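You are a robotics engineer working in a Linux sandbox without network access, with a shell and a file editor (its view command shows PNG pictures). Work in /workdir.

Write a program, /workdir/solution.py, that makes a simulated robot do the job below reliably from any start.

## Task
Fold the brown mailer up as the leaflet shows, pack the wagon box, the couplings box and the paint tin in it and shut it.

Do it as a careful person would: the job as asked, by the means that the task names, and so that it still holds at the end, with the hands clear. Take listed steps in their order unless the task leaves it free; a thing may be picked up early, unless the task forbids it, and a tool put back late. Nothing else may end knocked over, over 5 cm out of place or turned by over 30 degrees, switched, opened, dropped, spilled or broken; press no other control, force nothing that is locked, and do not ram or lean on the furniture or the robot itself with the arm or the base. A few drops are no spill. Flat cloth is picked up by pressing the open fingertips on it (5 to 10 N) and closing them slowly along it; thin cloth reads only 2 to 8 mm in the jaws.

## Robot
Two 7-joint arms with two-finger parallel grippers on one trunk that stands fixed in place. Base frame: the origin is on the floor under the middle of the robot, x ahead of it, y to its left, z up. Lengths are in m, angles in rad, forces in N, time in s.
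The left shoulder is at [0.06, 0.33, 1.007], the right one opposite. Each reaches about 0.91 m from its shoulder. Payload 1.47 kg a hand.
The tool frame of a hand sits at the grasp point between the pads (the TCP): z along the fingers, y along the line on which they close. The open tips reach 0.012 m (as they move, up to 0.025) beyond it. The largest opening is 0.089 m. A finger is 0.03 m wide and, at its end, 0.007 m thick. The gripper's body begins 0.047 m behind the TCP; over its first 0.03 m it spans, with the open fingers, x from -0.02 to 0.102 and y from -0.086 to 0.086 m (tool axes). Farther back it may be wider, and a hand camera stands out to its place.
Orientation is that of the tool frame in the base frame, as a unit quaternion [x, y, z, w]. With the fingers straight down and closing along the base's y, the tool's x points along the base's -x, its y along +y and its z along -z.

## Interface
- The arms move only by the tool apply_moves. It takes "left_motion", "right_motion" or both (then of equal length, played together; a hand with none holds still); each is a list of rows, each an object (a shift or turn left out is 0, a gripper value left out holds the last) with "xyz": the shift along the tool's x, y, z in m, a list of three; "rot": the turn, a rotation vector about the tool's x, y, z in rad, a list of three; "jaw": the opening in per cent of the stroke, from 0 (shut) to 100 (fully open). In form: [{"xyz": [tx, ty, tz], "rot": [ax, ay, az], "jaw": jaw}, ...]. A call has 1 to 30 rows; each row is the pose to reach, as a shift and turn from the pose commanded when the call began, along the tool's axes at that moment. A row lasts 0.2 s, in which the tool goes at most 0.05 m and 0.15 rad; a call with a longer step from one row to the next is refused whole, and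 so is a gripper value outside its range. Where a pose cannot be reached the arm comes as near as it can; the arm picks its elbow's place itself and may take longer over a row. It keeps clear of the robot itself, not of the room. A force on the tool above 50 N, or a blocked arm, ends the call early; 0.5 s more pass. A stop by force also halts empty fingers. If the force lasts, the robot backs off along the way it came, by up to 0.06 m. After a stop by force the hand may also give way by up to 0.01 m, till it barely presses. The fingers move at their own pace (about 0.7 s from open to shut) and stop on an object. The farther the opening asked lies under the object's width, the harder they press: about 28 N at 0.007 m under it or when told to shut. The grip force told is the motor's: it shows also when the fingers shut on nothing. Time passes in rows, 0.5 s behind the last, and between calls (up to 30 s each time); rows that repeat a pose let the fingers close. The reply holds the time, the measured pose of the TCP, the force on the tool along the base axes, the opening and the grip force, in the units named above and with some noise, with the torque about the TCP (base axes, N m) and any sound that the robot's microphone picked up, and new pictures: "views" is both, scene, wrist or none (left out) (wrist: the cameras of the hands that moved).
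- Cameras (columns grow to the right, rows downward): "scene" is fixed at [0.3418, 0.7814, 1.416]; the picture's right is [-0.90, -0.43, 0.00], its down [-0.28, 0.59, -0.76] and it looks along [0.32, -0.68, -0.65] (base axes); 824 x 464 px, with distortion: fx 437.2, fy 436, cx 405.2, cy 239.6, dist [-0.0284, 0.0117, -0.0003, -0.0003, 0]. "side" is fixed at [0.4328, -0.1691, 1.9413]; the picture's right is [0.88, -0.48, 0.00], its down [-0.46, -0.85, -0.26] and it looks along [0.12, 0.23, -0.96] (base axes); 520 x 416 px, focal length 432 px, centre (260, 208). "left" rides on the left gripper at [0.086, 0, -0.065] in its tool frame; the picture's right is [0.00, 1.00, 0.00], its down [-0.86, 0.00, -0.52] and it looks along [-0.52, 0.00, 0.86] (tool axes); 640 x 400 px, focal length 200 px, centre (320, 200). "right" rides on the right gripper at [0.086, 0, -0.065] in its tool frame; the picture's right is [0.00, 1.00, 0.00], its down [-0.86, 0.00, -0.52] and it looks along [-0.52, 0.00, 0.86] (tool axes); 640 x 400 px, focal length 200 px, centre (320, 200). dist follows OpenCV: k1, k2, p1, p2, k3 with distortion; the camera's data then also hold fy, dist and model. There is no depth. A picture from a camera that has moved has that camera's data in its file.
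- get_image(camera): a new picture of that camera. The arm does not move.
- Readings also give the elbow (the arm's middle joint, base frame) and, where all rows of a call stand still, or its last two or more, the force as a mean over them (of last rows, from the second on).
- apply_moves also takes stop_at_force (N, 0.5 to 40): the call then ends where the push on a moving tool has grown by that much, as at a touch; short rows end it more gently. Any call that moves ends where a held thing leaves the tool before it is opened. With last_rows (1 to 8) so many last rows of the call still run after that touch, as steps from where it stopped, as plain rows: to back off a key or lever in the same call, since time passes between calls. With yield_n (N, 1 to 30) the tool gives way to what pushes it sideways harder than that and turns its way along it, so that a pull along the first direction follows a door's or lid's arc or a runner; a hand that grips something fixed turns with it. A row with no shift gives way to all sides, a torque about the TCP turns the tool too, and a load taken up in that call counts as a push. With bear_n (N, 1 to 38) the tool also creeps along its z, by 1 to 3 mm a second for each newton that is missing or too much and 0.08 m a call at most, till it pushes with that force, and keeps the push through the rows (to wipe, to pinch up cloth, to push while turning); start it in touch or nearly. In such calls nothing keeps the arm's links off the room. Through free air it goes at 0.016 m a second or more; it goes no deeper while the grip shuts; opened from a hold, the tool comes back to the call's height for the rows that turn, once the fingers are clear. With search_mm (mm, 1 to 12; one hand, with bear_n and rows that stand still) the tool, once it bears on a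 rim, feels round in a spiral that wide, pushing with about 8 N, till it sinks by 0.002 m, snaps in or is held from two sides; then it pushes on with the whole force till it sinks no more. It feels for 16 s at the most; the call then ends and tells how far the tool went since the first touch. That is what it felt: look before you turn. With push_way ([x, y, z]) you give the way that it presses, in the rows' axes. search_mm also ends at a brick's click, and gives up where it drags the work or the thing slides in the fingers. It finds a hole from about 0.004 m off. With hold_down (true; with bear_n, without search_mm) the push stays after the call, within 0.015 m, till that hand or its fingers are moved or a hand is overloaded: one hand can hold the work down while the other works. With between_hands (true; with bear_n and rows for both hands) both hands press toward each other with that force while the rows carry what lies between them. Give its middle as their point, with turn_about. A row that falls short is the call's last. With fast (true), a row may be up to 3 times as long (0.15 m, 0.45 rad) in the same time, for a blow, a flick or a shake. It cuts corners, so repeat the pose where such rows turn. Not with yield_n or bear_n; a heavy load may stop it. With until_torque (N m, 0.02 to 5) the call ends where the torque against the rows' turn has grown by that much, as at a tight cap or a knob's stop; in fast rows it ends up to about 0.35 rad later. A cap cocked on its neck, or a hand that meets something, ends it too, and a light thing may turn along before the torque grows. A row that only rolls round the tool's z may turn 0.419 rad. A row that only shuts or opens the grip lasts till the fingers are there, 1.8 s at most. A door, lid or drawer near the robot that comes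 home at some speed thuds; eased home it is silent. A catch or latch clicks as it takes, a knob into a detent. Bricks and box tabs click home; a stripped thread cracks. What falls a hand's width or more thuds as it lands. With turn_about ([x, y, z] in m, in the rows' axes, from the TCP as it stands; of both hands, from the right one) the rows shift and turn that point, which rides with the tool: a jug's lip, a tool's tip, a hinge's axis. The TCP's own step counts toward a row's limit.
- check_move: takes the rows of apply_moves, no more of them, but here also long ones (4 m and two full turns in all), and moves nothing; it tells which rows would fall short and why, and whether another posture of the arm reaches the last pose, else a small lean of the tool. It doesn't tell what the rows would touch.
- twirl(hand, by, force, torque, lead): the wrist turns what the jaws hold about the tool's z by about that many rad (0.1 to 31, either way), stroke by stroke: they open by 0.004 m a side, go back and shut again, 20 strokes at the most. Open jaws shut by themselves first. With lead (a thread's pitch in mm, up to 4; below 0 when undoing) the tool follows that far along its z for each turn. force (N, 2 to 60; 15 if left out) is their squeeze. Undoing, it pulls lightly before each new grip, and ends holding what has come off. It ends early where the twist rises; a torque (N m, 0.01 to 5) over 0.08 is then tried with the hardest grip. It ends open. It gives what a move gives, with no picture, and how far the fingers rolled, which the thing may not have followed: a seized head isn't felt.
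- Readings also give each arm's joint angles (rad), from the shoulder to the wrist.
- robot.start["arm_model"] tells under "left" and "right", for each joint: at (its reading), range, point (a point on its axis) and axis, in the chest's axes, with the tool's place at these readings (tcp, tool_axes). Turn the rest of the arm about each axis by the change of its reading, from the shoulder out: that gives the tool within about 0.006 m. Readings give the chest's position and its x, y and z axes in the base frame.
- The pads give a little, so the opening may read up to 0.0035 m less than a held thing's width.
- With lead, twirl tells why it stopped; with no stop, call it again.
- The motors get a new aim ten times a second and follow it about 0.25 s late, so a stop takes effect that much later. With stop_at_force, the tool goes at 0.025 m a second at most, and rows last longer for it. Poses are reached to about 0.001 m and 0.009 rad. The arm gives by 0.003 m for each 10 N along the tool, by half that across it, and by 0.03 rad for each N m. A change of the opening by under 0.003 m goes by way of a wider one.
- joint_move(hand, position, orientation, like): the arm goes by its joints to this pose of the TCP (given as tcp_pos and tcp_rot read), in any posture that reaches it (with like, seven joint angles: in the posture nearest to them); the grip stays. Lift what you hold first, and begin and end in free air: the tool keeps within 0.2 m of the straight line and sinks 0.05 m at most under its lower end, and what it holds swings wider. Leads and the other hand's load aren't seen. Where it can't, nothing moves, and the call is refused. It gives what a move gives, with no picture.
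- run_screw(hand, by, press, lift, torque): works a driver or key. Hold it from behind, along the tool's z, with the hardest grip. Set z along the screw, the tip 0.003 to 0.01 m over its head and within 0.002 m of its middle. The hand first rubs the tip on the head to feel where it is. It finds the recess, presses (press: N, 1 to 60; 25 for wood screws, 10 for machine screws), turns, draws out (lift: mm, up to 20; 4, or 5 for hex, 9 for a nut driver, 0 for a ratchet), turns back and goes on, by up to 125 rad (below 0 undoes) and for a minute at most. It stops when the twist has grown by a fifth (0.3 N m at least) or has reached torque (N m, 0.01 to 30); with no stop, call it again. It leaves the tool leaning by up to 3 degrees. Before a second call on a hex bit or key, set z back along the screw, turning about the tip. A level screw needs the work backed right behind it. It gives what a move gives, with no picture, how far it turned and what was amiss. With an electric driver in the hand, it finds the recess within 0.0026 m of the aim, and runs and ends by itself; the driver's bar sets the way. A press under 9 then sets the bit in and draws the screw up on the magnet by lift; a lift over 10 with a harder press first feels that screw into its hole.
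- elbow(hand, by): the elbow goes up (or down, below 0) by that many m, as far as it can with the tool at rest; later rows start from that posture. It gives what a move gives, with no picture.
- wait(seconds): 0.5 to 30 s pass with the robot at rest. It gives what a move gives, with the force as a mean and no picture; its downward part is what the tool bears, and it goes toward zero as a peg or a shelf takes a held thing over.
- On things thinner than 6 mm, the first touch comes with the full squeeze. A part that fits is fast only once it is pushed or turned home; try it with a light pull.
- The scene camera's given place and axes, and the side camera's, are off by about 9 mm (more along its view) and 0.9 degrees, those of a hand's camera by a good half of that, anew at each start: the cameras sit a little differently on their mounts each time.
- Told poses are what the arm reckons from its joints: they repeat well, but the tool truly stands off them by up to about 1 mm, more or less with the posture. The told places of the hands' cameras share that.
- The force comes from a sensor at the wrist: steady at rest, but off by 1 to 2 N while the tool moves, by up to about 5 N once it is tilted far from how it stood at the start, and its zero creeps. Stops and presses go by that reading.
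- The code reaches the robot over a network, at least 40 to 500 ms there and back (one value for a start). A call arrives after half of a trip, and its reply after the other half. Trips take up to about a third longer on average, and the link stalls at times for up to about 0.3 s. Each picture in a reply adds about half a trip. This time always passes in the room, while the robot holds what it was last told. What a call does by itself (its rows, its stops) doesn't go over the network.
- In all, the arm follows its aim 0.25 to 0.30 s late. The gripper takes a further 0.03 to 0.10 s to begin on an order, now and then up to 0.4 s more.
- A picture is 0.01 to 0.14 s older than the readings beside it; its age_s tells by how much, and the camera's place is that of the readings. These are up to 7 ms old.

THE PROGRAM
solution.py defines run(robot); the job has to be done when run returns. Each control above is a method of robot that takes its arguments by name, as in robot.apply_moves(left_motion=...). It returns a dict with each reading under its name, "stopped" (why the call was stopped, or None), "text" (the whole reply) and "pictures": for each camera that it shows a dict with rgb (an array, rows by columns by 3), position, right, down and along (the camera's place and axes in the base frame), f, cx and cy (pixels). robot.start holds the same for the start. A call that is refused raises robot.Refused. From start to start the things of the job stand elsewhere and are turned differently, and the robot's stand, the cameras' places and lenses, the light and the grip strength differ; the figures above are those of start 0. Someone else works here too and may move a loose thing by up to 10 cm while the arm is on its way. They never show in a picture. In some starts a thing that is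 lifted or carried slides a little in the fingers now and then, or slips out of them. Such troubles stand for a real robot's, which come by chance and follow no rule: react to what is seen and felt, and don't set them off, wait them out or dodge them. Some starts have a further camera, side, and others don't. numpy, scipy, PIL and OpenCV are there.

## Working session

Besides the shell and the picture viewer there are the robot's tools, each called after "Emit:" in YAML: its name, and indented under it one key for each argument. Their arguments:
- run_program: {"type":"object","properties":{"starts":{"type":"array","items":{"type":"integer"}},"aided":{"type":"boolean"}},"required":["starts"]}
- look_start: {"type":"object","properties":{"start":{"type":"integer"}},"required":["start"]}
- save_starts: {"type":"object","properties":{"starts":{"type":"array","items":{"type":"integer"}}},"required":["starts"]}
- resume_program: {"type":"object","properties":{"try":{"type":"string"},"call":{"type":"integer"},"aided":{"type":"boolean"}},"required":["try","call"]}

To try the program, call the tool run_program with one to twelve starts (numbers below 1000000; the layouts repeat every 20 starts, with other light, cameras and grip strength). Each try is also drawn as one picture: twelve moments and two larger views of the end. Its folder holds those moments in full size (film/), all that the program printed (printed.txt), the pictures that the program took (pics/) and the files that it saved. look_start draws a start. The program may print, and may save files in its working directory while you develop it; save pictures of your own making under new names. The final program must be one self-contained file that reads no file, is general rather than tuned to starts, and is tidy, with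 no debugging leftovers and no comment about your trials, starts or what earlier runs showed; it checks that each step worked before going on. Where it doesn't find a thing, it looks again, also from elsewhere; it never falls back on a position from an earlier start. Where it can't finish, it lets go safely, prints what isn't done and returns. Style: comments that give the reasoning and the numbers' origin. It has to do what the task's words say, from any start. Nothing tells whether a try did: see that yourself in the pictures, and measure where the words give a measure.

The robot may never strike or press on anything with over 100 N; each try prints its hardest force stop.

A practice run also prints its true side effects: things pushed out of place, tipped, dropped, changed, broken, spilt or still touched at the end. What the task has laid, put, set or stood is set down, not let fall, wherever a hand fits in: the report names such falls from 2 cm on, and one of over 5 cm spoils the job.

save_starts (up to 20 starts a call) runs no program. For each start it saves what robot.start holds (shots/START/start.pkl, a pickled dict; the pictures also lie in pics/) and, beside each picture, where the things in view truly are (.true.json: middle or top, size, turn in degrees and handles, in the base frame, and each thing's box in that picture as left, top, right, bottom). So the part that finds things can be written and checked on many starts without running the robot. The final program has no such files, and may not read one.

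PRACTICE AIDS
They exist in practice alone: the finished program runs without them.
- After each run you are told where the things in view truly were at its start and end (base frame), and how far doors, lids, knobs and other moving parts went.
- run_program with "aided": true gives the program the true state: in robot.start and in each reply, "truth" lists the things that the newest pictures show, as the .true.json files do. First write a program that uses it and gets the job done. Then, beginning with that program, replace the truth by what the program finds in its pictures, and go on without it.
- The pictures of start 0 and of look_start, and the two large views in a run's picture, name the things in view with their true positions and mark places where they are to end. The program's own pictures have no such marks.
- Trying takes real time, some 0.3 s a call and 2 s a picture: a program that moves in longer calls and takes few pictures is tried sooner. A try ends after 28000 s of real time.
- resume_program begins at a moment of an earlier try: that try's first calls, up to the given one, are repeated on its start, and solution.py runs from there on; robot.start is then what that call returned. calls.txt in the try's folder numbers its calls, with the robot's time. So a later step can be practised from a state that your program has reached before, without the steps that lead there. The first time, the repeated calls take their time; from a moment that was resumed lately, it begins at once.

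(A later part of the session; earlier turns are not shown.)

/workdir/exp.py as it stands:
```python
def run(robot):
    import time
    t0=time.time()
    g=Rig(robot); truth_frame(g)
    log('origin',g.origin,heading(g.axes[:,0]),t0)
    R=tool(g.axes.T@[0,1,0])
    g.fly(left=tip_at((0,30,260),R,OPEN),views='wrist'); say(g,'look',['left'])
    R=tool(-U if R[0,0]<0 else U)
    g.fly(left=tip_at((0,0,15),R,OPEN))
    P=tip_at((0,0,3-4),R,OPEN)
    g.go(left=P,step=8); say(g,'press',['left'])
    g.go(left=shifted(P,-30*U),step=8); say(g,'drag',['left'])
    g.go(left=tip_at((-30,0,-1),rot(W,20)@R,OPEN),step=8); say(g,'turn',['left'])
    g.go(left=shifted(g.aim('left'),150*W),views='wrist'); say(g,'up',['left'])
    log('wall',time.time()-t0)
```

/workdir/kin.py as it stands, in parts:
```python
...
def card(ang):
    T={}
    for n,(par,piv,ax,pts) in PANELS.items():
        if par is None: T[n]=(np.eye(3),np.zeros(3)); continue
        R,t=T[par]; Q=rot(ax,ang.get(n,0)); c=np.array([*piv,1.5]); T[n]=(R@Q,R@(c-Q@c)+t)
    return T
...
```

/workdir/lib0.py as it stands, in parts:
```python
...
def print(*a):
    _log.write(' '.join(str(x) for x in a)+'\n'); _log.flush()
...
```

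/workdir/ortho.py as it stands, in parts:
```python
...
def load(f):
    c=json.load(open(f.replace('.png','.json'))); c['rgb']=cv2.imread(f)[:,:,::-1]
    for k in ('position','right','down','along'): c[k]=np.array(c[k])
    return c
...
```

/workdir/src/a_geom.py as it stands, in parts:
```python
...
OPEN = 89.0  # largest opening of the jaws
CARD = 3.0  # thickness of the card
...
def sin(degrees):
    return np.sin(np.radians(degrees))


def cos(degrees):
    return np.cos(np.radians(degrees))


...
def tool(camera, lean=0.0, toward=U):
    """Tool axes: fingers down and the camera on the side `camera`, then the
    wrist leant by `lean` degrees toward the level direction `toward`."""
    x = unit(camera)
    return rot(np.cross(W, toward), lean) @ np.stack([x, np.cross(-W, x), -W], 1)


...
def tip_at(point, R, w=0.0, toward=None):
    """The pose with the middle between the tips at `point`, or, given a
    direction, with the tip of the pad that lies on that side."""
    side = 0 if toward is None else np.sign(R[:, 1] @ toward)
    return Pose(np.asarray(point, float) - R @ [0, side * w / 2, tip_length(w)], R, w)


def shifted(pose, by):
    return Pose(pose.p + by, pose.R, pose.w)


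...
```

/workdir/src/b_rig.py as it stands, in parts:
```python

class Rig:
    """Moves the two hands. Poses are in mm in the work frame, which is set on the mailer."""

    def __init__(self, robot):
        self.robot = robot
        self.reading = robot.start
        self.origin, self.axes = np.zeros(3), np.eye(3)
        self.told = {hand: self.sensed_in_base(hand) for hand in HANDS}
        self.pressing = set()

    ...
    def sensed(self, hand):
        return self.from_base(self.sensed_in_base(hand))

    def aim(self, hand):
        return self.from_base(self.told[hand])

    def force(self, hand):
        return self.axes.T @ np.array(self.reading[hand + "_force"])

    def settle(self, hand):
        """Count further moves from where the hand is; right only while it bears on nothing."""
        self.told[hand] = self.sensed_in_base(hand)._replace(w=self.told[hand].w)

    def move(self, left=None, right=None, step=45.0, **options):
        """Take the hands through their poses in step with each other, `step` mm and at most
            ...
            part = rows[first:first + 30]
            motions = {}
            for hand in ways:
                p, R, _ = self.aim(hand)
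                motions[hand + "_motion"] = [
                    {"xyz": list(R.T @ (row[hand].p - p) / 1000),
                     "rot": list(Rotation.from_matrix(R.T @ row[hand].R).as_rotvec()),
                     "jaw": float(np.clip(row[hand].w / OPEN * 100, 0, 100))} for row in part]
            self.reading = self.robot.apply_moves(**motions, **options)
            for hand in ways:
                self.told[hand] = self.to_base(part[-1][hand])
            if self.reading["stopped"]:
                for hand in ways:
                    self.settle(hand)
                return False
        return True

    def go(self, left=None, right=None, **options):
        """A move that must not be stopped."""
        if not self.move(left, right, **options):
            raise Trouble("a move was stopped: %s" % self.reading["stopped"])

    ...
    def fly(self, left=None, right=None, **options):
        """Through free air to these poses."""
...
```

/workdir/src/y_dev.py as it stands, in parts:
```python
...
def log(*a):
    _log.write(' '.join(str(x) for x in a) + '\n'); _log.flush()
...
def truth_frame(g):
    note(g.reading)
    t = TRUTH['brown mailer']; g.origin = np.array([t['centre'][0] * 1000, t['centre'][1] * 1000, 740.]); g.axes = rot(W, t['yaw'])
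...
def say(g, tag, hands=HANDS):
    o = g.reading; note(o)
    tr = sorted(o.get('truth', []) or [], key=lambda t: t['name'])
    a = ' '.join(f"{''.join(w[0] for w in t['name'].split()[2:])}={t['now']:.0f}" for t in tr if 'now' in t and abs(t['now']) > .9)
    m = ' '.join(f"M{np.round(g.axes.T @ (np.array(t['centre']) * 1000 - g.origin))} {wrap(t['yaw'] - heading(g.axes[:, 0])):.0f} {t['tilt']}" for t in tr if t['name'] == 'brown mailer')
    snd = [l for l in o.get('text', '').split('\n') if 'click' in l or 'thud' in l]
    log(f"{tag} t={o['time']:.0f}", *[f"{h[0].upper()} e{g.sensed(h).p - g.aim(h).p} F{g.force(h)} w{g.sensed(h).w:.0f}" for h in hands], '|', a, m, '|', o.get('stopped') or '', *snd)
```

Emit:
run_program:
  starts: [1,2,6,11]
  aided: true

```text
start 1: the program crashed; ended at 18 s after 7 calls; force stops 0; side effects: none; picture: runs/028_start1/film.png
truly, at the start (base frame, m): brown mailer middle [0.458, 0.211, 0.741], turned -105.0 degrees; wagon box middle [0.652, -0.15, 0.761], turned -11.0 degrees; brown mailer inside top [0.462, 0.21, 0.743], turned -105.0 degrees; couplings box middle [0.641, -0.23, 0.756], turned -22.0 degrees; paint tin middle [0.602, -0.298, 0.761], turned -15.0 degrees; brown mailer front wall middle [0.375, 0.233, 0.741], turned to 0.0 degrees (shut 90.0, open 0.0); brown mailer right front ear middle [0.346, 0.121, 0.741], turned to -0.0 degrees (shut 90.0, open 0.0); brown mailer right outer wall middle [0.427, 0.091, 0.741], turned to -0.0 degrees (shut 90.0, open 0.0); brown mailer back wall middle [0.543, 0.188, 0.741], turned to -0.0 degrees (shut 90.0, open 0.0); brown mailer right wall top middle [0.418, 0.058, 0.741], turned to 0.0 degrees (shut 90.0, open 0.0); brown mailer left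 front ear middle [0.405, 0.343, 0.741], turned to -0.0 degrees (shut 90.0, open 0.0); brown mailer right back ear middle [0.512, 0.078, 0.741], turned to 0.0 degrees (shut 90.0, open 0.0); brown mailer left outer wall middle [0.49, 0.331, 0.741], turned to -0.0 degrees (shut 90.0, open 0.0); brown mailer right inner wall middle [0.41, 0.026, 0.741], turned to 0.0 degrees (shut 90.0, open 0.0); brown mailer left back ear middle [0.57, 0.3, 0.741], turned to 0.0 degrees (shut 90.0, open 0.0); brown mailer left wall top middle [0.499, 0.363, 0.741], turned to 0.0 degrees (shut 90.0, open 0.0)
truly, at the end (base frame, m): brown mailer middle [0.466, 0.23, 0.742], turned -105.0 degrees; wagon box middle [0.652, -0.15, 0.761], turned -11.0 degrees; brown mailer inside top [0.47, 0.229, 0.743], turned -105.0 degrees; couplings box middle [0.641, -0.23, 0.756], turned -22.0 degrees; paint tin middle [0.602, -0.298, 0.761], turned -15.0 degrees; brown mailer front wall middle [0.382, 0.253, 0.742], turned to 0.1 degrees (shut 90.0, open 0.0); brown mailer back wall middle [0.55, 0.207, 0.742], turned to 0.0 degrees (shut 90.0, open 0.0); brown mailer left outer wall middle [0.498, 0.35, 0.742], turned to 0.0 degrees (shut 90.0, open 0.0); brown mailer left front ear middle [0.413, 0.363, 0.742], turned to 0.0 degrees (shut 90.0, open 0.0); brown mailer right outer wall middle [0.433, 0.11, 0.742], turned to 0.0 degrees (shut 90.0, open 0.0); brown mailer left back ear middle [0.578, 0.319, 0.742], turned to 0.0 degrees (shut 90.0, open 0.0); brown mailer left wall top middle [0.507, 0.383, 0.742], turned to -0.0 degrees (shut 90.0, open 0.0); brown mailer right front ear middle [0.353, 0.142, 0.742], turned to 0.0 degrees (shut 90.0, open 0.0); brown mailer right back ear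 middle [0.519, 0.097, 0.742], turned to 0.0 degrees (shut 90.0, open 0.0); brown mailer right wall top middle [0.425, 0.078, 0.742], turned to 0.0 degrees (shut 90.0, open 0.0); brown mailer lid middle [0.632, 0.185, 0.742], turned to -0.0 degrees (shut 90.0, open 0.0)
truly, parts that move: brown mailer front wall turns from 90 (shut) to 0 (open) degrees: 0 at the start, 0 to 0.1 on the way, 0.1 at the end; brown mailer right front ear turns from 90 (shut) to 0 (open) degrees: -0 at the start, -0 to -0 on the way, 0 at the end; brown mailer right outer wall turns from 90 (shut) to 0 (open) degrees: -0 at the start, -0 to -0 on the way, 0 at the end; brown mailer back wall turns from 90 (shut) to 0 (open) degrees: -0 at the start, -0 to -0 on the way, 0 at the end; brown mailer right wall top turns from 90 (shut) to 0 (open) degrees: 0 at the start, 0 to 0 on the way, 0 at the end; brown mailer left front ear turns from 90 (shut) to 0 (open) degrees: -0 at the start, -0 to -0 on the way, 0 at the end; brown mailer right back ear turns from 90 (shut) to 0 (open) degrees: 0 at the start, 0 to 0 on the way, 0 at the end; brown mailer left outer wall turns from 90 (shut) to 0 (open) degrees: -0 at the start, -0 to -0 on the way, 0 at the end
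Traceback (most recent call last):
  File "solution.py", line 215, in run
    g.go(left=shifted(g.aim('left'),150*W),views='wrist'); say(g,'up',['left'])
    ~~~~^^^^^^^^^^^^^^^^^^^^^^^^^^^^^^^^^^^^^^^^^^^^^^^^^
  File "solution.py", line 149, in go
    raise Trouble("a move was stopped: %s" % self.reading["stopped"])
<run_path>.Trouble: a move was stopped: stopped in row 3 (left hand): the held thing left the tool; the commanded pose is now the measured one

start 2: the program ran to its end; ended at 16 s after 7 calls; force stops 0; side effects: none; picture: runs/028_start2/film.png
truly, at the start (base frame, m): brown mailer middle [0.345, 0.181, 0.741], turned -78.0 degrees; wagon box middle [0.347, -0.136, 0.761], turned 90.0 degrees; brown mailer inside top [0.349, 0.181, 0.743], turned -78.0 degrees; couplings box middle [0.427, -0.131, 0.756], turned 79.0 degrees; paint tin middle [0.501, -0.156, 0.761], turned 86.0 degrees; goods board middle [0.422, -0.141, 0.743], turned 86.0 degrees; brown mailer back wall middle [0.431, 0.199, 0.741], turned to -0.0 degrees (shut 90.0, open 0.0); brown mailer lid middle [0.514, 0.216, 0.741], turned to -0.0 degrees (shut 90.0, open 0.0); brown mailer left back ear middle [0.406, 0.311, 0.741], turned to 0.0 degrees (shut 90.0, open 0.0); brown mailer right inner wall middle [0.385, -0.006, 0.741], turned to 0.0 degrees (shut 90.0, open 0.0); brown mailer right back ear middle [0.453, 0.086, 0.741], turned to 0.0 degrees (shut 90.0, open 0.0); brown mailer left outer wall middle [0.32, 0.302, 0.741], turned to -0.0 degrees (shut 90.0, open 0.0); brown mailer left lid wing middle [0.493, 0.318, 0.741], turned to 0.0 degrees (shut 90.0, open 0.0); brown mailer right outer wall middle [0.371, 0.059, 0.741], turned to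 -0.0 degrees (shut 90.0, open 0.0); brown mailer right lid wing middle [0.536, 0.114, 0.741], turned to 0.0 degrees (shut 90.0, open 0.0); brown mailer front wall middle [0.26, 0.163, 0.741], turned to 0.0 degrees (shut 90.0, open 0.0)
truly, at the end (base frame, m): brown mailer middle [0.343, 0.202, 0.741], turned -78.0 degrees; wagon box middle [0.347, -0.136, 0.761], turned 90.0 degrees; brown mailer inside top [0.347, 0.202, 0.743], turned -78.0 degrees; couplings box middle [0.427, -0.131, 0.756], turned 79.0 degrees; paint tin middle [0.501, -0.156, 0.761], turned 86.0 degrees; brown mailer front wall middle [0.258, 0.184, 0.742], turned to 0.1 degrees (shut 90.0, open 0.0); brown mailer back wall middle [0.429, 0.219, 0.741], turned to 0.0 degrees (shut 90.0, open 0.0); brown mailer left outer wall middle [0.318, 0.323, 0.742], turned to 0.0 degrees (shut 90.0, open 0.0); brown mailer right outer wall middle [0.369, 0.08, 0.742], turned to 0.0 degrees (shut 90.0, open 0.0); brown mailer left front ear middle [0.236, 0.297, 0.742], turned to 0.0 degrees (shut 90.0, open 0.0); brown mailer left back ear middle [0.404, 0.332, 0.742], turned to 0.0 degrees (shut 90.0, open 0.0); brown mailer left wall top middle [0.311, 0.356, 0.742], turned to -0.0 degrees (shut 90.0, open 0.0); brown mailer right front ear middle [0.283, 0.072, 0.742], turned to 0.0 degrees (shut 90.0, open 0.0); brown mailer right back ear middle [0.451, 0.107, 0.742], turned to 0.0 degrees (shut 90.0, open 0.0); brown mailer right wall top middle [0.375, 0.047, 0.742], turned to 0.0 degrees (shut 90.0, open 0.0); brown mailer lid middle [0.512, 0.237, 0.742], turned to 0.0 degrees (shut 90.0, open 0.0)
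truly, parts that move: brown mailer back wall turns from 90 (shut) to 0 (open) degrees: -0 at the start, -0 to -0 on the way, 0 at the end; brown mailer lid turns from 90 (shut) to 0 (open) degrees: -0 at the start, -0 to -0 on the way, 0 at the end; brown mailer left back ear turns from 90 (shut) to 0 (open) degrees: 0 at the start, 0 to 0 on the way, 0 at the end; brown mailer right inner wall turns from 90 (shut) to 0 (open) degrees: 0 at the start, 0 to 0 on the way, 0 at the end; brown mailer right back ear turns from 90 (shut) to 0 (open) degrees: 0 at the start, 0 to 0 on the way, 0 at the end; brown mailer left outer wall turns from 90 (shut) to 0 (open) degrees: -0 at the start, -0 to -0 on the way, 0 at the end; brown mailer left lid wing turns from 90 (shut) to 0 (open) degrees: 0 at the start, 0 to 0 on the way, 0 at the end; brown mailer right outer wall turns from 90 (shut) to 0 (open) degrees: -0 at the start, -0 to -0 on the way, 0 at the end

start 6: the program ran to its end; ended at 16 s after 7 calls; force stops 0; side effects: none; picture: runs/028_start6/film.png
truly, at the start (base frame, m): brown mailer middle [0.377, 0.12, 0.741], turned -99.0 degrees; wagon box middle [0.621, -0.155, 0.761], turned -22.0 degrees; brown mailer inside top [0.381, 0.119, 0.743], turned -99.0 degrees; couplings box middle [0.595, -0.231, 0.756], turned -33.0 degrees; paint tin middle [0.545, -0.29, 0.761], turned -26.0 degrees; brown mailer back wall middle [0.463, 0.107, 0.741], turned to -0.0 degrees (shut 90.0, open 0.0); goods board middle [0.589, -0.222, 0.743], turned -26.0 degrees; brown mailer lid middle [0.547, 0.093, 0.741], turned to -0.0 degrees (shut 90.0, open 0.0); brown mailer right back ear middle [0.444, -0.007, 0.741], turned to 0.0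 degrees (shut 90.0, open 0.0); brown mailer left back ear middle [0.479, 0.22, 0.741], turned to 0.0 degrees (shut 90.0, open 0.0); brown mailer right lid wing middle [0.532, -0.01, 0.741], turned to 0.0 degrees (shut 90.0, open 0.0); brown mailer right outer wall middle [0.358, -0.003, 0.741], turned to -0.0 degrees (shut 90.0, open 0.0); brown mailer left lid wing middle [0.564, 0.197, 0.741], turned to 0.0 degrees (shut 90.0, open 0.0); brown mailer left outer wall middle [0.396, 0.243, 0.741], turned to -0.0 degrees (shut 90.0, open 0.0); brown mailer front wall middle [0.291, 0.133, 0.741], turned to 0.0 degrees (shut 90.0, open 0.0); brown mailer right wall top middle [0.353, -0.036, 0.741], turned to 0.0 degrees (shut 90.0, open 0.0)
truly, at the end (base frame, m): brown mailer middle [0.382, 0.14, 0.741], turned -99.0 degrees; wagon box middle [0.621, -0.155, 0.761], turned -22.0 degrees; brown mailer inside top [0.386, 0.139, 0.743], turned -99.0 degrees; couplings box middle [0.595, -0.231, 0.756], turned -33.0 degrees; paint tin middle [0.545, -0.29, 0.761], turned -26.0 degrees; brown mailer front wall middle [0.296, 0.154, 0.742], turned to 0.1 degrees (shut 90.0, open 0.0); brown mailer back wall middle [0.468, 0.125, 0.741], turned to 0.0 degrees (shut 90.0, open 0.0); brown mailer left outer wall middle [0.402, 0.262, 0.742], turned to 0.0 degrees (shut 90.0, open 0.0); brown mailer left front ear middle [0.316, 0.267, 0.742], turned to 0.0 degrees (shut 90.0, open 0.0); brown mailer right outer wall middle [0.361, 0.017, 0.742], turned to 0.0 degrees (shut 90.0, open 0.0); brown mailer left back ear middle [0.485, 0.239, 0.742], turned to 0.0 degrees (shut 90.0, open 0.0); brown mailer left wall top middle [0.408, 0.296, 0.742], turned to -0.0 degrees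 (shut 90.0, open 0.0); brown mailer right front ear middle [0.278, 0.041, 0.742], turned to 0.0 degrees (shut 90.0, open 0.0); brown mailer right back ear middle [0.447, 0.012, 0.742], turned to 0.0 degrees (shut 90.0, open 0.0); brown mailer right wall top middle [0.356, -0.016, 0.742], turned to 0.0 degrees (shut 90.0, open 0.0); brown mailer lid middle [0.552, 0.111, 0.742], turned to 0.0 degrees (shut 90.0, open 0.0)
truly, parts that move: brown mailer back wall turns from 90 (shut) to 0 (open) degrees: -0 at the start, -0 to -0 on the way, 0 at the end; brown mailer lid turns from 90 (shut) to 0 (open) degrees: -0 at the start, -0 to -0 on the way, 0 at the end; brown mailer right back ear turns from 90 (shut) to 0 (open) degrees: 0 at the start, 0 to 0 on the way, 0 at the end; brown mailer left back ear turns from 90 (shut) to 0 (open) degrees: 0 at the start, 0 to 0 on the way, 0 at the end; brown mailer right lid wing turns from 90 (shut) to 0 (open) degrees: 0 at the start, 0 to 0 on the way, 0 at the end; brown mailer right outer wall turns from 90 (shut) to 0 (open) degrees: -0 at the start, -0 to -0 on the way, 0 at the end; brown mailer left lid wing turns from 90 (shut) to 0 (open) degrees: 0 at the start, 0 to 0 on the way, 0 at the end; brown mailer left outer wall turns from 90 (shut) to 0 (open) degrees: -0 at the start, -0 to -0 on the way, 0 at the end

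start 11: the program ran to its end; ended at 18 s after 7 calls; force stops 0; side effects: none; picture: runs/028_start11/film.png
truly, at the start (base frame, m): brown mailer middle [0.383, 0.084, 0.741], turned -88.0 degrees; wagon box middle [0.457, -0.352, 0.761], turned -163.0 degrees; brown mailer inside top [0.387, 0.084, 0.743], turned -88.0 degrees; couplings box middle [0.428, -0.276, 0.756], turned -174.0 degrees; paint tin middle [0.431, -0.198, 0.761], turned -167.0 degrees; brown mailer right outer wall middle [0.388, -0.04, 0.741], turned to -0.0 degrees (shut 90.0, open 0.0); brown mailer back wall middle [0.47, 0.087, 0.741], turned to -0.0 degrees (shut 90.0, open 0.0); brown mailer front wall middle [0.296, 0.081, 0.741], turned to 0.0 degrees (shut 90.0, open 0.0); brown mailer right back ear middle [0.473, -0.028, 0.741], turned to 0.0 degrees (shut 90.0, open 0.0); goods board middle [0.439, -0.279, 0.743], turned -167.0 degrees; brown mailer right wall top middle [0.389, -0.074, 0.741], turned to 0.0 degrees (shut 90.0, open 0.0); brown mailer right front ear middle [0.302, -0.034, 0.741], turned to -0.0 degrees (shut 90.0, open 0.0); brown mailer right inner wall middle [0.39, -0.107, 0.741], turned to 0.0 degrees (shut 90.0, open 0.0); brown mailer left outer wall middle [0.379, 0.208, 0.741], turned to -0.0 degrees (shut 90.0, open 0.0); brown mailer lid middle [0.555, 0.09, 0.741], turned to -0.0 degrees (shut 90.0, open 0.0); brown mailer left back ear middle [0.465, 0.202, 0.741], turned to 0.0 degrees (shut 90.0, open 0.0)
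truly, at the end (base frame, m): brown mailer middle [0.384, 0.103, 0.741], turned -89.0 degrees; wagon box middle [0.457, -0.352, 0.761], turned -163.0 degrees; brown mailer inside top [0.388, 0.103, 0.743], turned -89.0 degrees; couplings box middle [0.428, -0.276, 0.756], turned -174.0 degrees; paint tin middle [0.431, -0.198, 0.761], turned -167.0 degrees; brown mailer front wall middle [0.297, 0.101, 0.742], turned to 0.1 degrees (shut 90.0, open 0.0); brown mailer back wall middle [0.471, 0.105, 0.742], turned to 0.0 degrees (shut 90.0, open 0.0); brown mailer left outer wall middle [0.381, 0.227, 0.742], turned to 0.0 degrees (shut 90.0, open 0.0); brown mailer left front ear middle [0.295, 0.216, 0.742], turned to 0.0 degrees (shut 90.0, open 0.0); brown mailer left back ear middle [0.467, 0.22, 0.742], turned to 0.0 degrees (shut 90.0, open 0.0); brown mailer right outer wall middle [0.387, -0.021, 0.742], turned to 0.0 degrees (shut 90.0, open 0.0); brown mailer left wall top middle [0.38, 0.261, 0.742], turned to 0.0 degrees (shut 90.0, open 0.0); brown mailer right front ear middle [0.301, -0.014, 0.742], turned to 0.0 degrees (shut 90.0, open 0.0); brown mailer right back ear middle [0.473, -0.01, 0.742], turned to 0.0 degrees (shut 90.0, open 0.0); brown mailer right wall top middle [0.388, -0.055, 0.742], turned to 0.0 degrees (shut 90.0, open 0.0); brown mailer lid middle [0.556, 0.107, 0.742], turned to -0.0 degrees (shut 90.0, open 0.0)
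truly, parts that move: brown mailer right outer wall turns from 90 (shut) to 0 (open) degrees: -0 at the start, -0 to -0 on the way, 0 at the end; brown mailer back wall turns from 90 (shut) to 0 (open) degrees: -0 at the start, -0 to -0 on the way, 0 at the end; brown mailer front wall turns from 90 (shut) to 0 (open) degrees: 0 at the start, 0 to 0.1 on the way, 0.1 at the end; brown mailer right back ear turns from 90 (shut) to 0 (open) degrees: 0 at the start, 0 to 0 on the way, 0 at the end; brown mailer right wall top turns from 90 (shut) to 0 (open) degrees: 0 at the start, 0 to 0 on the way, 0 at the end; brown mailer right front ear turns from 90 (shut) to 0 (open) degrees: -0 at the start, -0 to -0 on the way, 0 at the end; brown mailer right inner wall turns from 90 (shut) to 0 (open) degrees: 0 at the start, 0 to 0 on the way, 0 at the end; brown mailer left outer wall turns from 90 (shut) to 0 (open) degrees: -0 at the start, -0 to -0 on the way, 0 at the end
```

```bash
cd /workdir; for d in $(ls -d runs/* | tail -4); do echo $d; cat $d/log.txt; done
```

```text
runs/028_start1
origin [458. 211. 740.] -105.00000000000001 1798028643.7303205
look t=9 L e[0. 0. 0.] F[ 0.4 -0.3  0.4] w89 |  M[0. 0. 1.] 0 0 | 
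press t=13 L e[-0.6  1.1  3.9] F[-0.2 -3.3  9.3] w89 |  M[-0.  1.  1.] 0 0 | 
drag t=15 L e[0.1 1.5 3.1] F[ 2.3 -0.5  8.4] w89 |  M[-20.   3.   1.] 0 0 | 
turn t=16 L e[-0.7  2.3  2.6] F[0.8 0.8 6.8] w89 |  M[-20.   3.   1.] 0 0 | 
runs/028_start11
origin [383.  84. 740.] -88.0 1798028643.7853835
look t=9 L e[0. 0. 0.] F[-0.2  0.3 -0.4] w89 |  M[0. 0. 1.] 0 0 | 
press t=13 L e[-0.4  1.4  3.3] F[-2.9 -2.2 10.2] w89 |  M[0. 0. 1.] 0 0 | 
drag t=14 L e[2.2 1.6 3.1] F[ 3.1 -0.2  7.9] w89 |  M[-18.   2.   1.] -1 0 | 
turn t=16 L e[0.4 2.  2.6] F[0.4 1.  6.1] w89 |  M[-19.   2.   1.] -1 0 | 
up t=17 L e[-0.7  0.4 -1.3] F[-0.4  0.5 -0.1] w89 |  M[-19.   2.   1.] -1 0 | 
wall 29.46570348739624
runs/028_start2
origin [345. 181. 740.] -78.0 1798028644.8160064
look t=8 L e[0. 0. 0.] F[0.  0.  0.4] w89 |  M[0. 0. 1.] 0 0 | 
press t=12 L e[0.5 1.1 3.4] F[-3.5 -3.5 13.7] w89 |  M[1. 1. 1.] 0 0 | 
drag t=13 L e[2.8 1.9 3. ] F[ 3.3 -0.7  7.8] w89 |  M[-19.   4.   1.] -1 0 | 
turn t=14 L e[1.4 2.2 2.8] F[0.8 0.8 6.3] w89 |  M[-20.   3.   1.] 0 0 | 
up t=16 L e[-0.4 -0.5 -0.2] F[-0.  -0.1 -0.4] w89 |  M[-21.   2.   1.] 0 0 | 
wall 26.720853567123413
runs/028_start6
origin [377. 120. 740.] -99.0 1798028644.4323573
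look t=8 L e[0. 0. 0.] F[-0.1  0.1  0.2] w89 |  M[0. 0. 1.] 0 0 | 
press t=12 L e[0.2 1.1 3.5] F[-0.9 -2.4 10. ] w89 |  M[0. 0. 1.] 0 0 | 
drag t=13 L e[1.7 1.7 2.9] F[ 3.1 -0.8  9.6] w89 |  M[-20.   2.   1.] -1 0 | 
turn t=14 L e[0.4 2.2 2.7] F[0.1 0.7 5.9] w89 |  M[-21.   2.   1.] 0 0 | 
up t=15 L e[-0.9 -0.  -0.6] F[-0.5  0.   0.2] w89 |  M[-21.   2.   1.] 0 0 | 
wall 26.638817310333252
```

```bash
cd /workdir
ls runs/024_start4; sed -n '/^def run/,$p' runs/024_start4/*.py; cat runs/024_start4/log.txt | cut -c1-220 | sed -E 's/ [a-z]+=-?0\.[0-2]\b//g'; cat runs/028_start2/calls.txt; python3 - <<'EOF'
import pickle
d=pickle.load(open('shots/4/start.pkl','rb'))
print(d.keys()); print(d['text'][:1500] if 'text' in d else '')
print({k:(v if k!='rgb' else v.shape) for k,v in d['pictures']['scene'].items()})
EOF
```

```text
calls.txt
film
film.png
log.txt
pics
printed.txt
solution.py
def run(robot):
    g=Rig(robot); g.frame_truth()
    RL=rot(V,-35)@axes(-W,V)
    R0=axes(-W,U)   # y = z x x = -V : +y finger is the front one
    RR=rot(U,3.5)@R0
    g.go(left=swing(g,"left",tipat((-50,22,220),RL)),right=swing(g,"right",pad((300,-100,220),RR,89)))
    g.go(left=[tipat((-5,22,120),RL),tipat((-5,22,12),RL)],right=[pad((30,-125,120),RR,89),pad((30,-126,6),RR,89)])
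    g.go(right=[pad((30,-126,-4),RR,89)],stop_at_force=3,step=1)
    dz=g.at('right')[0][2]-pad((30,-126,0),RR,89)[0][2]; print('dz',dz)
    g.go(left=[tipat((-5,22,-2),RL)],stop_at_force=3,step=2); 
    p,R=g.at('left'); H=[(p-15*W,R)]
    g.go(left=H,step=3); g.say('hold',['left'])
    P=lambda v,z,b=3.5,w=89: pad((30,v,z+dz),rot(U,b)@R0,w)
    def say(t):
        p,R=g.meas('right'); q=p+R@[0,44.8,tip_len(89)]
        print(t,'tip',q[1:]-[0,dz],'F',g.force('right')[1:],'H',g.force('left'),g.angles(),g.o['stopped'] or '')
    g.go(left=H,right=[P(-123,-0.8),P(-102,-0.8)],step=2); say('push')
    arc=lambda a,r,b: P(-56.5-r*np.cos(np.radians(a)),r*np.sin(np.radians(a))+4*np.cos(np.radians(a)),b)
    for a,b in ((3,4),(8,6),(15,12),(22,18),(30,24),(38,30),(46,30),(55,30),(65,30),(75,30)):
        g.go(left=H,right=[arc(a,45,b)],step=3); say(a)
    g.go(left=H,right=[arc(75,55,30),arc(60,60,30),arc(45,65,30),arc(30,75,30)],step=4); say('rel')
dz 0.4786833971596156
hold t=18 L p[-18.6  22.2  23.5] e[ 0.5  0.5 13.3] F[-7.9 -7.8 30.7] w0.0 | M[1. 0. 1.] -64.0 0 | 
push tip [-115.8    0. ] F [0.  0.1] H [-0.3 -1.   3.2] M[3. 2. 1.] -64.0 0 stopped in row 9 (left hand): the force on the tool passe
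3 tip [-108.8    2.9] F [-11.1  -0.1] H [-5.7 -0.5 30.2] fw=2.4 low=0.4 M[4. 7. 1.] -63.0 0 
8 tip [-108.2    6.4] F [-10.6  -0.6] H [-5.3 -0.1 30.2] fw=5.7 low=0.4 M[5. 8. 1.] -63.0 0 
15 tip [-106.9   11.7] F [-9.2 -0.5] H [-5.6  0.1 30.2] fw=10.7 low=0.4 M[5. 8. 1.] -63.0 0 
22 tip [-105.3   16.5] F [-8.8 -1.1] H [-5.1  0.7 29.8] fw=14.8 low=0.4 M[5. 8. 1.] -63.0 0 
30 tip [-102.7   22.9] F [-9.7  0.1] H [-4.5  1.3 28.6] fw=20.9 low=0.4 M[5. 9. 1.] -63.0 0 
38 tip [-99.6  29.1] F [-11.8   2.4] H [-4.6  1.5 29.1] fw=27.0 low=0.4 M[5. 9. 1.] -63.0 0 
46 tip [-96.1  34.6] F [-13.2   4.6] H [-4.1  2.  28.2] fw=33.0 low=0.4 M[5. 9. 1.] -63.0 0 
55 tip [-91.5  40. ] F [-16.4   9.3] H [-4.3  2.6 28. ] fw=39.4 low=0.4 M[4. 9. 1.] -63.0 0 
65 tip [-84.6  47. ] F [-17.9  15.7] H [-4.   3.2 27.6] fw=48.8 low=0.4 M[ 5. 10.  1.] -63.0 0 
75 tip [-70.8  45.3] F [-3.2  2.9] H [-4.6  3.1 28.2] fw=67.1 low=0.4 M[ 5. 10.  1.] -63.0 0 
rel tip [-121.2   41.2] F [0.9 0.4] H [-3.6  2.7 27.6] fw=32.6 low=0.4 M[ 5. 10.  1.] -63.0 0 
1 6.6 s apply_moves
2 8.5 s apply_moves
3 10.4 s apply_moves
4 11.6 s apply_moves
5 13.1 s apply_moves
6 14.3 s apply_moves
7 15.8 s apply_moves
dict_keys(['stopped', 'text', 'time', 'left_tcp_pos', 'left_tcp_rot', 'left_force', 'left_wrist_torque', 'left_gripper_width', 'left_grasp_force', 'left_joint angles', 'left_elbow', 'right_tcp_pos', 'right_tcp_rot', 'right_force', 'right_wrist_torque', 'right_gripper_width', 'right_grasp_force', 'right_joint angles', 'right_elbow', 'chest position', 'chest axes', 'pictures', 'arm_model'])
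time: 0.0
left_tcp_pos: [0.4289, 0.1748, 1.0181]
left_tcp_rot: [-0.001, 1.0, 0.0, 0.001]
left_force: [0.0, 0.0, 0.0]
left_wrist_torque: [0.0, 0.0, 0.0]
left_gripper_width: 0.0888
left_grasp_force: 0.0
left_joint angles: [0.684, -0.271, -0.255, 2.164, -0.072, 1.237, -2.681]
left_elbow: [0.0459, 0.359, 1.3032]
right_tcp_pos: [0.3959, -0.2404, 1.0827]
right_tcp_rot: [0.001, 1.0, 0.001, 0.001]
right_force: [0.0, 0.0, 0.0]
right_wrist_torque: [0.0, 0.0, 0.0]
right_gripper_width: 0.0888
right_grasp_force: 0.0
right_joint angles: [1.333, -0.688, -0.744, 2.11, -0.443, 1.573, -2.424]
right_elbow: [0.0581, -0.4901, 1.2581]
chest position: [0.0001, -0.0001, 1.0072]
chest axes: [[1.0, 0.0004, 0.0], [-0.0004, 1.0, 0.0], [0.0, 0.0, 1.0]]
{'position': array([ 0.5459, -0.6639,  1.4536]), 'right': array([0.9996, 0.0291, 0.    ]), 'down': array([ 0.0196, -0.6715, -0.7408]), 'along': array([-0.0216,  0.7404, -0.6718]), 'f': 581.6, 'cx': 405.2, 'cy': 239.6, 'fy': 580.1, 'dist': array([-0.0284,  0.0117, -0.0003, -0.0003,  0.    ]), 'model': 'radial', 'age_s': 0.102, 'rgb': (464, 824, 3)}
```

```bash
cd /workdir; python3 - <<'EOF'
import json,glob,pickle,numpy as np
for s in range(20):
    th={}
    for f in glob.glob(f'shots/{s}/pics/*.true.json'):
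        for t in json.load(open(f))['things']: th[t['name']]=t
    d=pickle.load(open(f'shots/{s}/start.pkl','rb'))
    m=th['brown mailer']; b=th.get('goods board')
    print(s,m['centre'],m['yaw'],'board',b and (b['centre'][:2],b['yaw']),'side' in d['pictures'],np.round(d['pictures']['scene']['position'],2),'L',np.round(d['left_tcp_pos'],2),'R',np.round(d['right_tcp_pos'],2), d['chest position'][2])
print(d['arm_model']['left']['range'], b)
EOF
```

```text
0 [0.564, 0.236, 0.741] -76.0 board None True [0.34 0.78 1.42] L [0.43 0.18 1.08] R [ 0.46 -0.65  1.05] 1.0072
1 [0.458, 0.211, 0.741] -105.0 board None True [0.35 1.08 1.54] L [0.42 0.2  1.07] R [ 0.43 -0.17  1.06] 1.0069
2 [0.345, 0.181, 0.741] -78.0 board ([0.422, -0.141], 86.0) True [-0.05 -0.23  1.55] L [0.41 0.21 1.08] R [ 0.42 -0.18  1.05] 1.0071
3 [0.311, 0.021, 0.741] -79.0 board ([0.467, -0.277], 174.0) True [-0.21  0.21  1.45] L [0.39 0.03 1.06] R [ 0.45 -0.42  1.02] 1.0069
4 [0.45, 0.115, 0.741] -64.0 board None True [ 0.55 -0.66  1.45] L [0.43 0.17 1.02] R [ 0.4  -0.24  1.08] 1.0072
5 [0.348, 0.133, 0.741] -110.0 board ([0.405, -0.185], -6.0) True [ 0.3  -1.04  1.55] L [0.44 0.15 1.01] R [ 0.41 -0.21  1.06] 1.0071
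6 [0.377, 0.12, 0.741] -99.0 board ([0.589, -0.222], -26.0) True [0.07 0.63 1.41] L [0.45 0.11 1.05] R [ 0.46 -0.28  1.02] 1.007
7 [0.361, 0.179, 0.741] -74.0 board ([0.599, -0.118], 153.0) True [0.03 0.62 1.43] L [0.41 0.21 1.04] R [ 0.42 -0.19  1.02] 1.007
8 [0.356, 0.154, 0.741] -118.0 board ([0.408, -0.186], -128.0) True [0.09 0.76 1.37] L [0.44 0.13 1.  ] R [ 0.47 -0.26  1.01] 1.0071
9 [0.689, 0.263, 0.741] 122.0 board ([0.608, -0.201], -179.0) True [0.19 1.35 1.81] L [0.41 0.21 1.07] R [ 0.44 -0.15  1.07] 1.0071
10 [0.342, 0.045, 0.741] -111.0 board ([0.565, -0.261], 96.0) True [0.3  0.66 1.41] L [0.45 0.12 1.01] R [ 0.52 -0.33  1.03] 1.007
11 [0.383, 0.084, 0.741] -88.0 board ([0.439, -0.279], -167.0) True [0.25 0.67 1.37] L [0.39 0.04 1.05] R [ 0.4  -0.24  1.07] 1.0069
12 [0.374, 0.158, 0.741] -105.0 board ([0.604, -0.162], 15.0) True [-0.07 -0.41  1.5 ] L [0.63 0.22 0.98] R [ 0.41 -0.21  1.03] 1.007
13 [0.341, 0.262, 0.741] -64.0 board ([0.425, -0.139], -18.0) True [ 0.23 -0.54  1.51] L [0.45 0.28 1.04] R [ 0.38 -0.09  1.08] 1.007
14 [0.345, 0.206, 0.741] -93.0 board ([0.651, -0.088], 18.0) True [0.04 0.76 1.32] L [0.41 0.22 1.08] R [ 0.46 -0.18  1.01] 1.0071
15 [0.358, 0.165, 0.741] -62.0 board ([0.424, -0.181], -80.0) True [-0.09 -0.31  1.48] L [0.44 0.15 1.01] R [ 0.42 -0.18  1.01] 1.0069
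16 [0.443, 0.224, 0.741] -110.0 board None True [ 0.46 -0.7   1.44] L [0.47 0.25 1.02] R [ 0.42 -0.18  1.08] 1.0068
17 [0.363, 0.113, 0.741] -57.0 board None True [0.33 1.15 1.6 ] L [0.44 0.15 0.99] R [ 0.44 -0.22  1.07] 1.0068
18 [0.548, 0.24, 0.741] -66.0 board ([0.633, -0.216], 105.0) True [ 0.06 -0.42  1.92] L [0.45 0.2  1.07] R [ 0.44 -0.14  1.05] 1.007
19 [0.435, 0.173, 0.741] -114.0 board None True [0.24 0.78 1.9 ] L [0.38 0.09 1.07] R [ 0.39 -0.24  1.06] 1.007
[[-3.05433, 3.05433], [-2.02458, 2.05949], [-3.05433, 3.05433], [-0.05236, 3.15905], [-3.05433, 3.05433], [-1.65806, 3.10669], [-3.05433, 3.05433]] None
```

```bash
cd /workdir/src
python3 - <<'EOF'
s=open('b_rig.py').read()
s=s.replace('''            self.reading = self.robot.apply_moves(**motions, **options)
''','''            self.reading = self.robot.apply_moves(**motions, **options)
''')
s+='''    def press(self, hand, point, R, newton, sideways=(0, 0, 0)):
        """Hold the card down at `point` with the shut fingers."""
        touch = tip_at(point, R)
        self.go(**{hand: shifted(touch, 6 * W)})
        self.settle(hand)
        zero = self.force(hand)
        self.pressing.add(hand)
        self.go(**{hand: shifted(touch, -W * newton / STIFFNESS)}, step=6)
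        # The arm sags askew, so that it also shoves; take that out, or the card may slide.
        error = self.force(hand) - zero - newton * W + sideways
        if np.linalg.norm(error) > 2:
            self.go(**{hand: shifted(self.aim(hand), np.clip(error / STIFFNESS, -6, 6))})

    def unpress(self, hand, then=()):
        self.pressing.discard(hand)
        self.go(**{hand: [shifted(self.sensed(hand), 12 * W), *then]})

'''
s=s.replace('\nclass Rig:','\nSTIFFNESS = 2.1  # N that the arm pushes for each mm that its aim lies beyond a surface\n\n\nclass Rig:')
open('b_rig.py','w').write(s)
EOF
cat > f_fold.py <<'EOF'

SIDE = {"left": -1, "right": 1}
OTHER = {"left": "right", "right": "left"}


def parked(hand, R, w=0.0):
    return tip_at((SIDE[hand] * 240, 0, 200), R, w)


def backed(pose, by):
    return shifted(pose, -by * pose.R[:, 2])


def on_arc(hinge, out, angle, radius, behind=0.0):
    """A point of a flap that lay along `out` and is folded up by `angle`, or `behind` its mid plane."""
    return (np.asarray(hinge, float) + CARD / 2 * W + radius * (out * cos(angle) + W * sin(angle))
            + behind * (out * sin(angle) - W * cos(angle)))


def touch_down(rig, hand, pose):
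    """How much higher than at `pose` the hand meets the table."""
    rig.go(**{hand: shifted(pose, 5 * W)})
    rig.settle(hand)
    if rig.move(**{hand: shifted(pose, -3 * W)}, step=2, stop_at_force=3):
        return 0.0
    return rig.sensed(hand).p[2] - pose.p[2]


def front_wall(rig):
    hinge = np.array([28, -56.5, 0])

    def pad(point, lean, w=OPEN):
        return tip_at(point, tool(U, lean, -V), w, -V)

    holder = tool(V, 35, -U)
    rig.fly(parked("left", holder), parked("right", tool(U), OPEN))
    rig.go(backed(tip_at((-5, 25, CARD), holder), 80), pad(hinge - 69 * V + 60 * W, 3.5))
    rise = touch_down(rig, "right", pad(hinge - 69 * V, 3.5)) * W
    rig.press("left", (-5, 25, CARD), holder, 20, -3 * V); say(rig, 'held %.1f' % rise[2])
    rig.go(right=[pad(hinge + rise - 64 * V + 0.3 * W, 3.5), pad(hinge + rise - 60 * V - 3 * W, 3.5), pad(hinge + rise - 54 * V - 3 * W, 3.5)], step=3)
    say(rig, 'pushed')
    for part in (((3, 4), (8, 6), (15, 12)), ((22, 18), (30, 24), (38, 30))):
        rig.go(right=[pad(on_arc(hinge + rise, -V, a, 53, 0), lean) for a, lean in part], step=6); say(rig, part[-1][0])
    way = [pad(on_arc(hinge, -V, a, r, 1.5), 30, w) for a, r, w in ((60, 41, OPEN), (75, 42, OPEN), (90, 46, 70), (105, 50, 50), (120, 50, 30), (138, 50, 10))]
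    rig.go(right=way, step=12); say(rig, 'over')
    rig.go(right=way[-1:] * 50); say(rig, 'dwelt')
    rig.go(right=[pad(on_arc(hinge, -V, a, 52, 1.5), 30, 10) for a in (120, 105, 90, 70)] + [pad((28, -110, 110), 30, 10)], step=20)
    rig.unpress("left", [backed(tip_at((-5, 25, CARD), holder), 150)]); say(rig, 'front')
    rig.go(parked("left", holder), parked("right", rig.aim("right").R))


def back_wall(rig):
    hinge = np.array([38, 56.5, 0])

    def pad(point, lean, w=OPEN):
        return tip_at(point, tool(-U, lean, V), w, V)

    holder = tool(V, 42, U)
    rig.fly(parked("left", tool(-U), OPEN), parked("right", holder))
    rig.go(pad(hinge + 234 * V + 60 * W, 3.5), backed(tip_at((135, 20, CARD), holder), 80))
    rise = touch_down(rig, "left", pad(hinge + 234 * V, 3.5)) * W
    rig.press("right", (135, 20, CARD), holder, 18); say(rig, 'held %.1f' % rise[2])
    rig.go(left=[pad(hinge + rise + 228 * V + 0.3 * W, 3.5), pad(hinge + rise + 224 * V - 2 * W, 3.5), pad(hinge + rise + 221 * V - 2 * W, 3.5)], step=3)
    say(rig, 'pushed')
    for part in (((1.5, 221, 4), (4, 221, 8), (8, 221, 12)), ((14, 220, 16), (22, 218, 20), (32, 212, 25)), ((45, 207, 25), (60, 205, 25), (75, 205, 25), (90, 205, 25))):
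        rig.go(left=[pad(on_arc(hinge + rise, V, a, r, 0.5), lean) for a, r, lean in part], step=12 if part[0][0] < 5 else 30); say(rig, part[-1][0])
    way = [pad(on_arc(hinge, V, a, 200, 1.5), lean) for a, lean in ((105, 20), (120, 15), (132, 10), (143, 5))]
    rig.go(left=way, step=30); say(rig, 'over')
    rig.go(left=way[-1:] * 50); say(rig, 'dwelt')
    rig.go(left=[pad(on_arc(hinge, V, a, r, 1.5), lean) for a, r, lean in ((125, 202, 10), (105, 205, 20), (85, 208, 25), (75, 215, 25), (78, 270, 25))])
    rig.unpress("right", [backed(tip_at((135, 20, CARD), holder), 100)]); say(rig, 'back')
    rig.go(tip_at((-200, 50, 270), rig.aim("left").R, OPEN), parked("right", holder))

EOF
cat > ../exp.py <<'EOF'
def run(robot):
    g=Rig(robot); truth_frame(g)
    front_wall(g); truth_frame(g); say(g,'END')
    back_wall(g); truth_frame(g); say(g,'END')
EOF
cat > ../lg <<'EOF'
#!/bin/bash
cd /workdir; n=$(ls runs | tail -1 | cut -d_ -f1); for d in runs/${1:-$n}_*${2}; do echo $d; sed -E 's/; the commanded pose.*//; s/: the force on the tool changed.*//; s/\[ +/[/g; s/  +/ /g; s/\. / /g; s/\.\]/]/g; s/-0\b([^.])/0\1/g' $d/log.txt; done; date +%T
EOF
../mk
```

```text
built
12:32:15
```

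Emit:
run_program:
  starts: [7,11]
  aided: true

```text
start 7: the program ran to its end; ended at 90 s after 34 calls; force stops 0; side effects: none; picture: runs/029_start7/film.png
truly, at the start (base frame, m): brown mailer middle [0.361, 0.179, 0.741], turned -74.0 degrees; wagon box middle [0.565, -0.185, 0.761], turned 157.0 degrees; brown mailer inside top [0.365, 0.18, 0.743], turned -74.0 degrees; couplings box middle [0.592, -0.109, 0.756], turned 146.0 degrees; paint tin middle [0.643, -0.051, 0.761], turned 153.0 degrees; brown mailer back wall middle [0.445, 0.203, 0.741], turned to -0.0 degrees (shut 90.0, open 0.0); brown mailer left back ear middle [0.412, 0.313, 0.741], turned to 0.0 degrees (shut 90.0, open 0.0); brown mailer lid middle [0.527, 0.226, 0.741], turned to -0.0 degrees (shut 90.0, open 0.0); brown mailer left outer wall middle [0.327, 0.298, 0.741], turned to -0.0 degrees (shut 90.0, open 0.0); brown mailer right back ear middle [0.475, 0.092, 0.741], turned to 0.0 degrees (shut 90.0, open 0.0); brown mailer right inner wall middle [0.413, -0.005, 0.741], turned to 0.0 degrees (shut 90.0, open 0.0); brown mailer front wall middle [0.278, 0.155, 0.741], turned to 0.0 degrees (shut 90.0, open 0.0); brown mailer left lid wing middle [0.499, 0.327, 0.741], turned to 0.0 degrees (shut 90.0, open 0.0); brown mailer right outer wall middle [0.395, 0.059, 0.741], turned to -0.0 degrees (shut 90.0, open 0.0); goods board middle [0.599, -0.118, 0.743], turned 153.0 degrees; brown mailer left wall top middle [0.318, 0.331, 0.741], turned to 0.0 degrees (shut 90.0, open 0.0)
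truly, at the end (base frame, m): brown mailer middle [0.359, 0.177, 0.742], turned -72.0 degrees; wagon box middle [0.565, -0.185, 0.761], turned 157.0 degrees; brown mailer inside top [0.363, 0.179, 0.743], turned -72.0 degrees; couplings box middle [0.592, -0.109, 0.756], turned 146.0 degrees; paint tin middle [0.643, -0.051, 0.761], turned 153.0 degrees; brown mailer right inner wall middle [0.419, -0.004, 0.742], turned to 0.0 degrees (shut 90.0, open 0.0); brown mailer right wall top middle [0.409, 0.027, 0.742], turned to 1.2 degrees (shut 90.0, open 0.0); brown mailer right outer wall middle [0.398, 0.06, 0.742], turned to -0.0 degrees (shut 90.0, open 0.0); brown mailer right front ear middle [0.314, 0.041, 0.742], turned to 0.5 degrees (shut 90.0, open 0.0); brown mailer right back ear middle [0.477, 0.095, 0.742], turned to 0.0 degrees (shut 90.0, open 0.0); goods board middle [0.599, -0.118, 0.743], turned 153.0 degrees; brown mailer left inner wall middle [0.3, 0.359, 0.742], turned to -0.0 degrees (shut 90.0, open 0.0); brown mailer left wall top middle [0.31, 0.327, 0.742], turned to -0.0 degrees (shut 90.0, open 0.0); brown mailer left back ear middle [0.405, 0.313, 0.742], turned to 0.0 degrees (shut 90.0, open 0.0); brown mailer left outer wall middle [0.321, 0.295, 0.742], turned to 0.3 degrees (shut 90.0, open 0.0); brown mailer left lid wing middle [0.49, 0.33, 0.752], turned to 0.0 degrees (shut 90.0, open 0.0)
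truly, parts that move: brown mailer back wall turns from 90 (shut) to 0 (open) degrees: -0 at the start, -0 to 10.3 on the way, -0 at the end; brown mailer left back ear turns from 90 (shut) to 0 (open) degrees: 0 at the start, 0 to 0 on the way, 0 at the end; brown mailer lid turns from 90 (shut) to 0 (open) degrees: -0 at the start, -0.1 to 26.5 on the way, 10.8 at the end; brown mailer left outer wall turns from 90 (shut) to 0 (open) degrees: -0 at the start, -0 to 0.6 on the way, 0.3 at the end; brown mailer right back ear turns from 90 (shut) to 0 (open) degrees: 0 at the start, 0 to 0 on the way, 0 at the end; brown mailer right inner wall turns from 90 (shut) to 0 (open) degrees: 0 at the start, 0 to 0 on the way, 0 at the end; brown mailer front wall turns from 90 (shut) to 0 (open) degrees: 0 at the start, 0 to 11.4 on the way, 0 at the end; brown mailer left lid wing turns from 90 (shut) to 0 (open) degrees: 0 at the start, 0 to 0 on the way, 0 at the end

start 11: the program ran to its end; ended at 89 s after 34 calls; force stops 0; side effects: none; picture: runs/029_start11/film.png
truly, at the start (base frame, m): brown mailer middle [0.383, 0.084, 0.741], turned -88.0 degrees; wagon box middle [0.457, -0.352, 0.761], turned -163.0 degrees; brown mailer inside top [0.387, 0.084, 0.743], turned -88.0 degrees; couplings box middle [0.428, -0.276, 0.756], turned -174.0 degrees; paint tin middle [0.431, -0.198, 0.761], turned -167.0 degrees; brown mailer right outer wall middle [0.388, -0.04, 0.741], turned to -0.0 degrees (shut 90.0, open 0.0); brown mailer back wall middle [0.47, 0.087, 0.741], turned to -0.0 degrees (shut 90.0, open 0.0); brown mailer front wall middle [0.296, 0.081, 0.741], turned to 0.0 degrees (shut 90.0, open 0.0); brown mailer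 right back ear middle [0.473, -0.028, 0.741], turned to 0.0 degrees (shut 90.0, open 0.0); goods board middle [0.439, -0.279, 0.743], turned -167.0 degrees; brown mailer right wall top middle [0.389, -0.074, 0.741], turned to 0.0 degrees (shut 90.0, open 0.0); brown mailer right front ear middle [0.302, -0.034, 0.741], turned to -0.0 degrees (shut 90.0, open 0.0); brown mailer right inner wall middle [0.39, -0.107, 0.741], turned to 0.0 degrees (shut 90.0, open 0.0); brown mailer left outer wall middle [0.379, 0.208, 0.741], turned to -0.0 degrees (shut 90.0, open 0.0); brown mailer lid middle [0.555, 0.09, 0.741], turned to -0.0 degrees (shut 90.0, open 0.0); brown mailer left back ear middle [0.465, 0.202, 0.741], turned to 0.0 degrees (shut 90.0, open 0.0)
truly, at the end (base frame, m): brown mailer middle [0.381, 0.083, 0.742], turned -86.0 degrees; wagon box middle [0.457, -0.352, 0.761], turned -163.0 degrees; brown mailer inside top [0.385, 0.083, 0.743], turned -86.0 degrees; couplings box middle [0.428, -0.276, 0.756], turned -174.0 degrees; paint tin middle [0.431, -0.198, 0.761], turned -167.0 degrees; brown mailer right inner wall middle [0.394, -0.108, 0.742], turned to -0.0 degrees (shut 90.0, open 0.0); brown mailer right wall top middle [0.392, -0.075, 0.742], turned to 1.3 degrees (shut 90.0, open 0.0); goods board middle [0.439, -0.279, 0.743], turned -167.0 degrees; brown mailer right outer wall middle [0.389, -0.041, 0.742], turned to -0.0 degrees (shut 90.0, open 0.0); brown mailer right front ear middle [0.303, -0.038, 0.743], turned to 0.0 degrees (shut 90.0, open 0.0); brown mailer right back ear middle [0.474, -0.027, 0.742], turned to 0.0 degrees (shut 90.0, open 0.0); brown mailer left inner wall middle [0.369, 0.273, 0.742], turned to -0.0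 degrees (shut 90.0, open 0.0); brown mailer left wall top middle [0.371, 0.24, 0.742], turned to -0.0 degrees (shut 90.0, open 0.0); brown mailer left back ear middle [0.459, 0.203, 0.742], turned to 0.0 degrees (shut 90.0, open 0.0); brown mailer left outer wall middle [0.373, 0.206, 0.742], turned to 0.2 degrees (shut 90.0, open 0.0); brown mailer right lid wing middle [0.561, -0.01, 0.742], turned to -0.0 degrees (shut 90.0, open 0.0)
truly, parts that move: brown mailer right outer wall turns from 90 (shut) to 0 (open) degrees: -0 at the start, -0.2 to 0.1 on the way, -0 at the end; brown mailer back wall turns from 90 (shut) to 0 (open) degrees: -0 at the start, -0 to 0.1 on the way, 0 at the end; brown mailer front wall turns from 90 (shut) to 0 (open) degrees: 0 at the start, 0 to 12.2 on the way, 2.5 at the end; brown mailer right back ear turns from 90 (shut) to 0 (open) degrees: 0 at the start, 0 to 0 on the way, 0 at the end; brown mailer right wall top turns from 90 (shut) to 0 (open) degrees: 0 at the start, 0 to 1.5 on the way, 1.3 at the end; brown mailer right front ear turns from 90 (shut) to 0 (open) degrees: -0 at the start, -0 to -0 on the way, 0 at the end; brown mailer right inner wall turns from 90 (shut) to 0 (open) degrees: 0 at the start, 0 to 0 on the way, -0 at the end; brown mailer left outer wall turns from 90 (shut) to 0 (open) degrees: -0 at the start, -0 to 0.4 on the way, 0.2 at the end
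```

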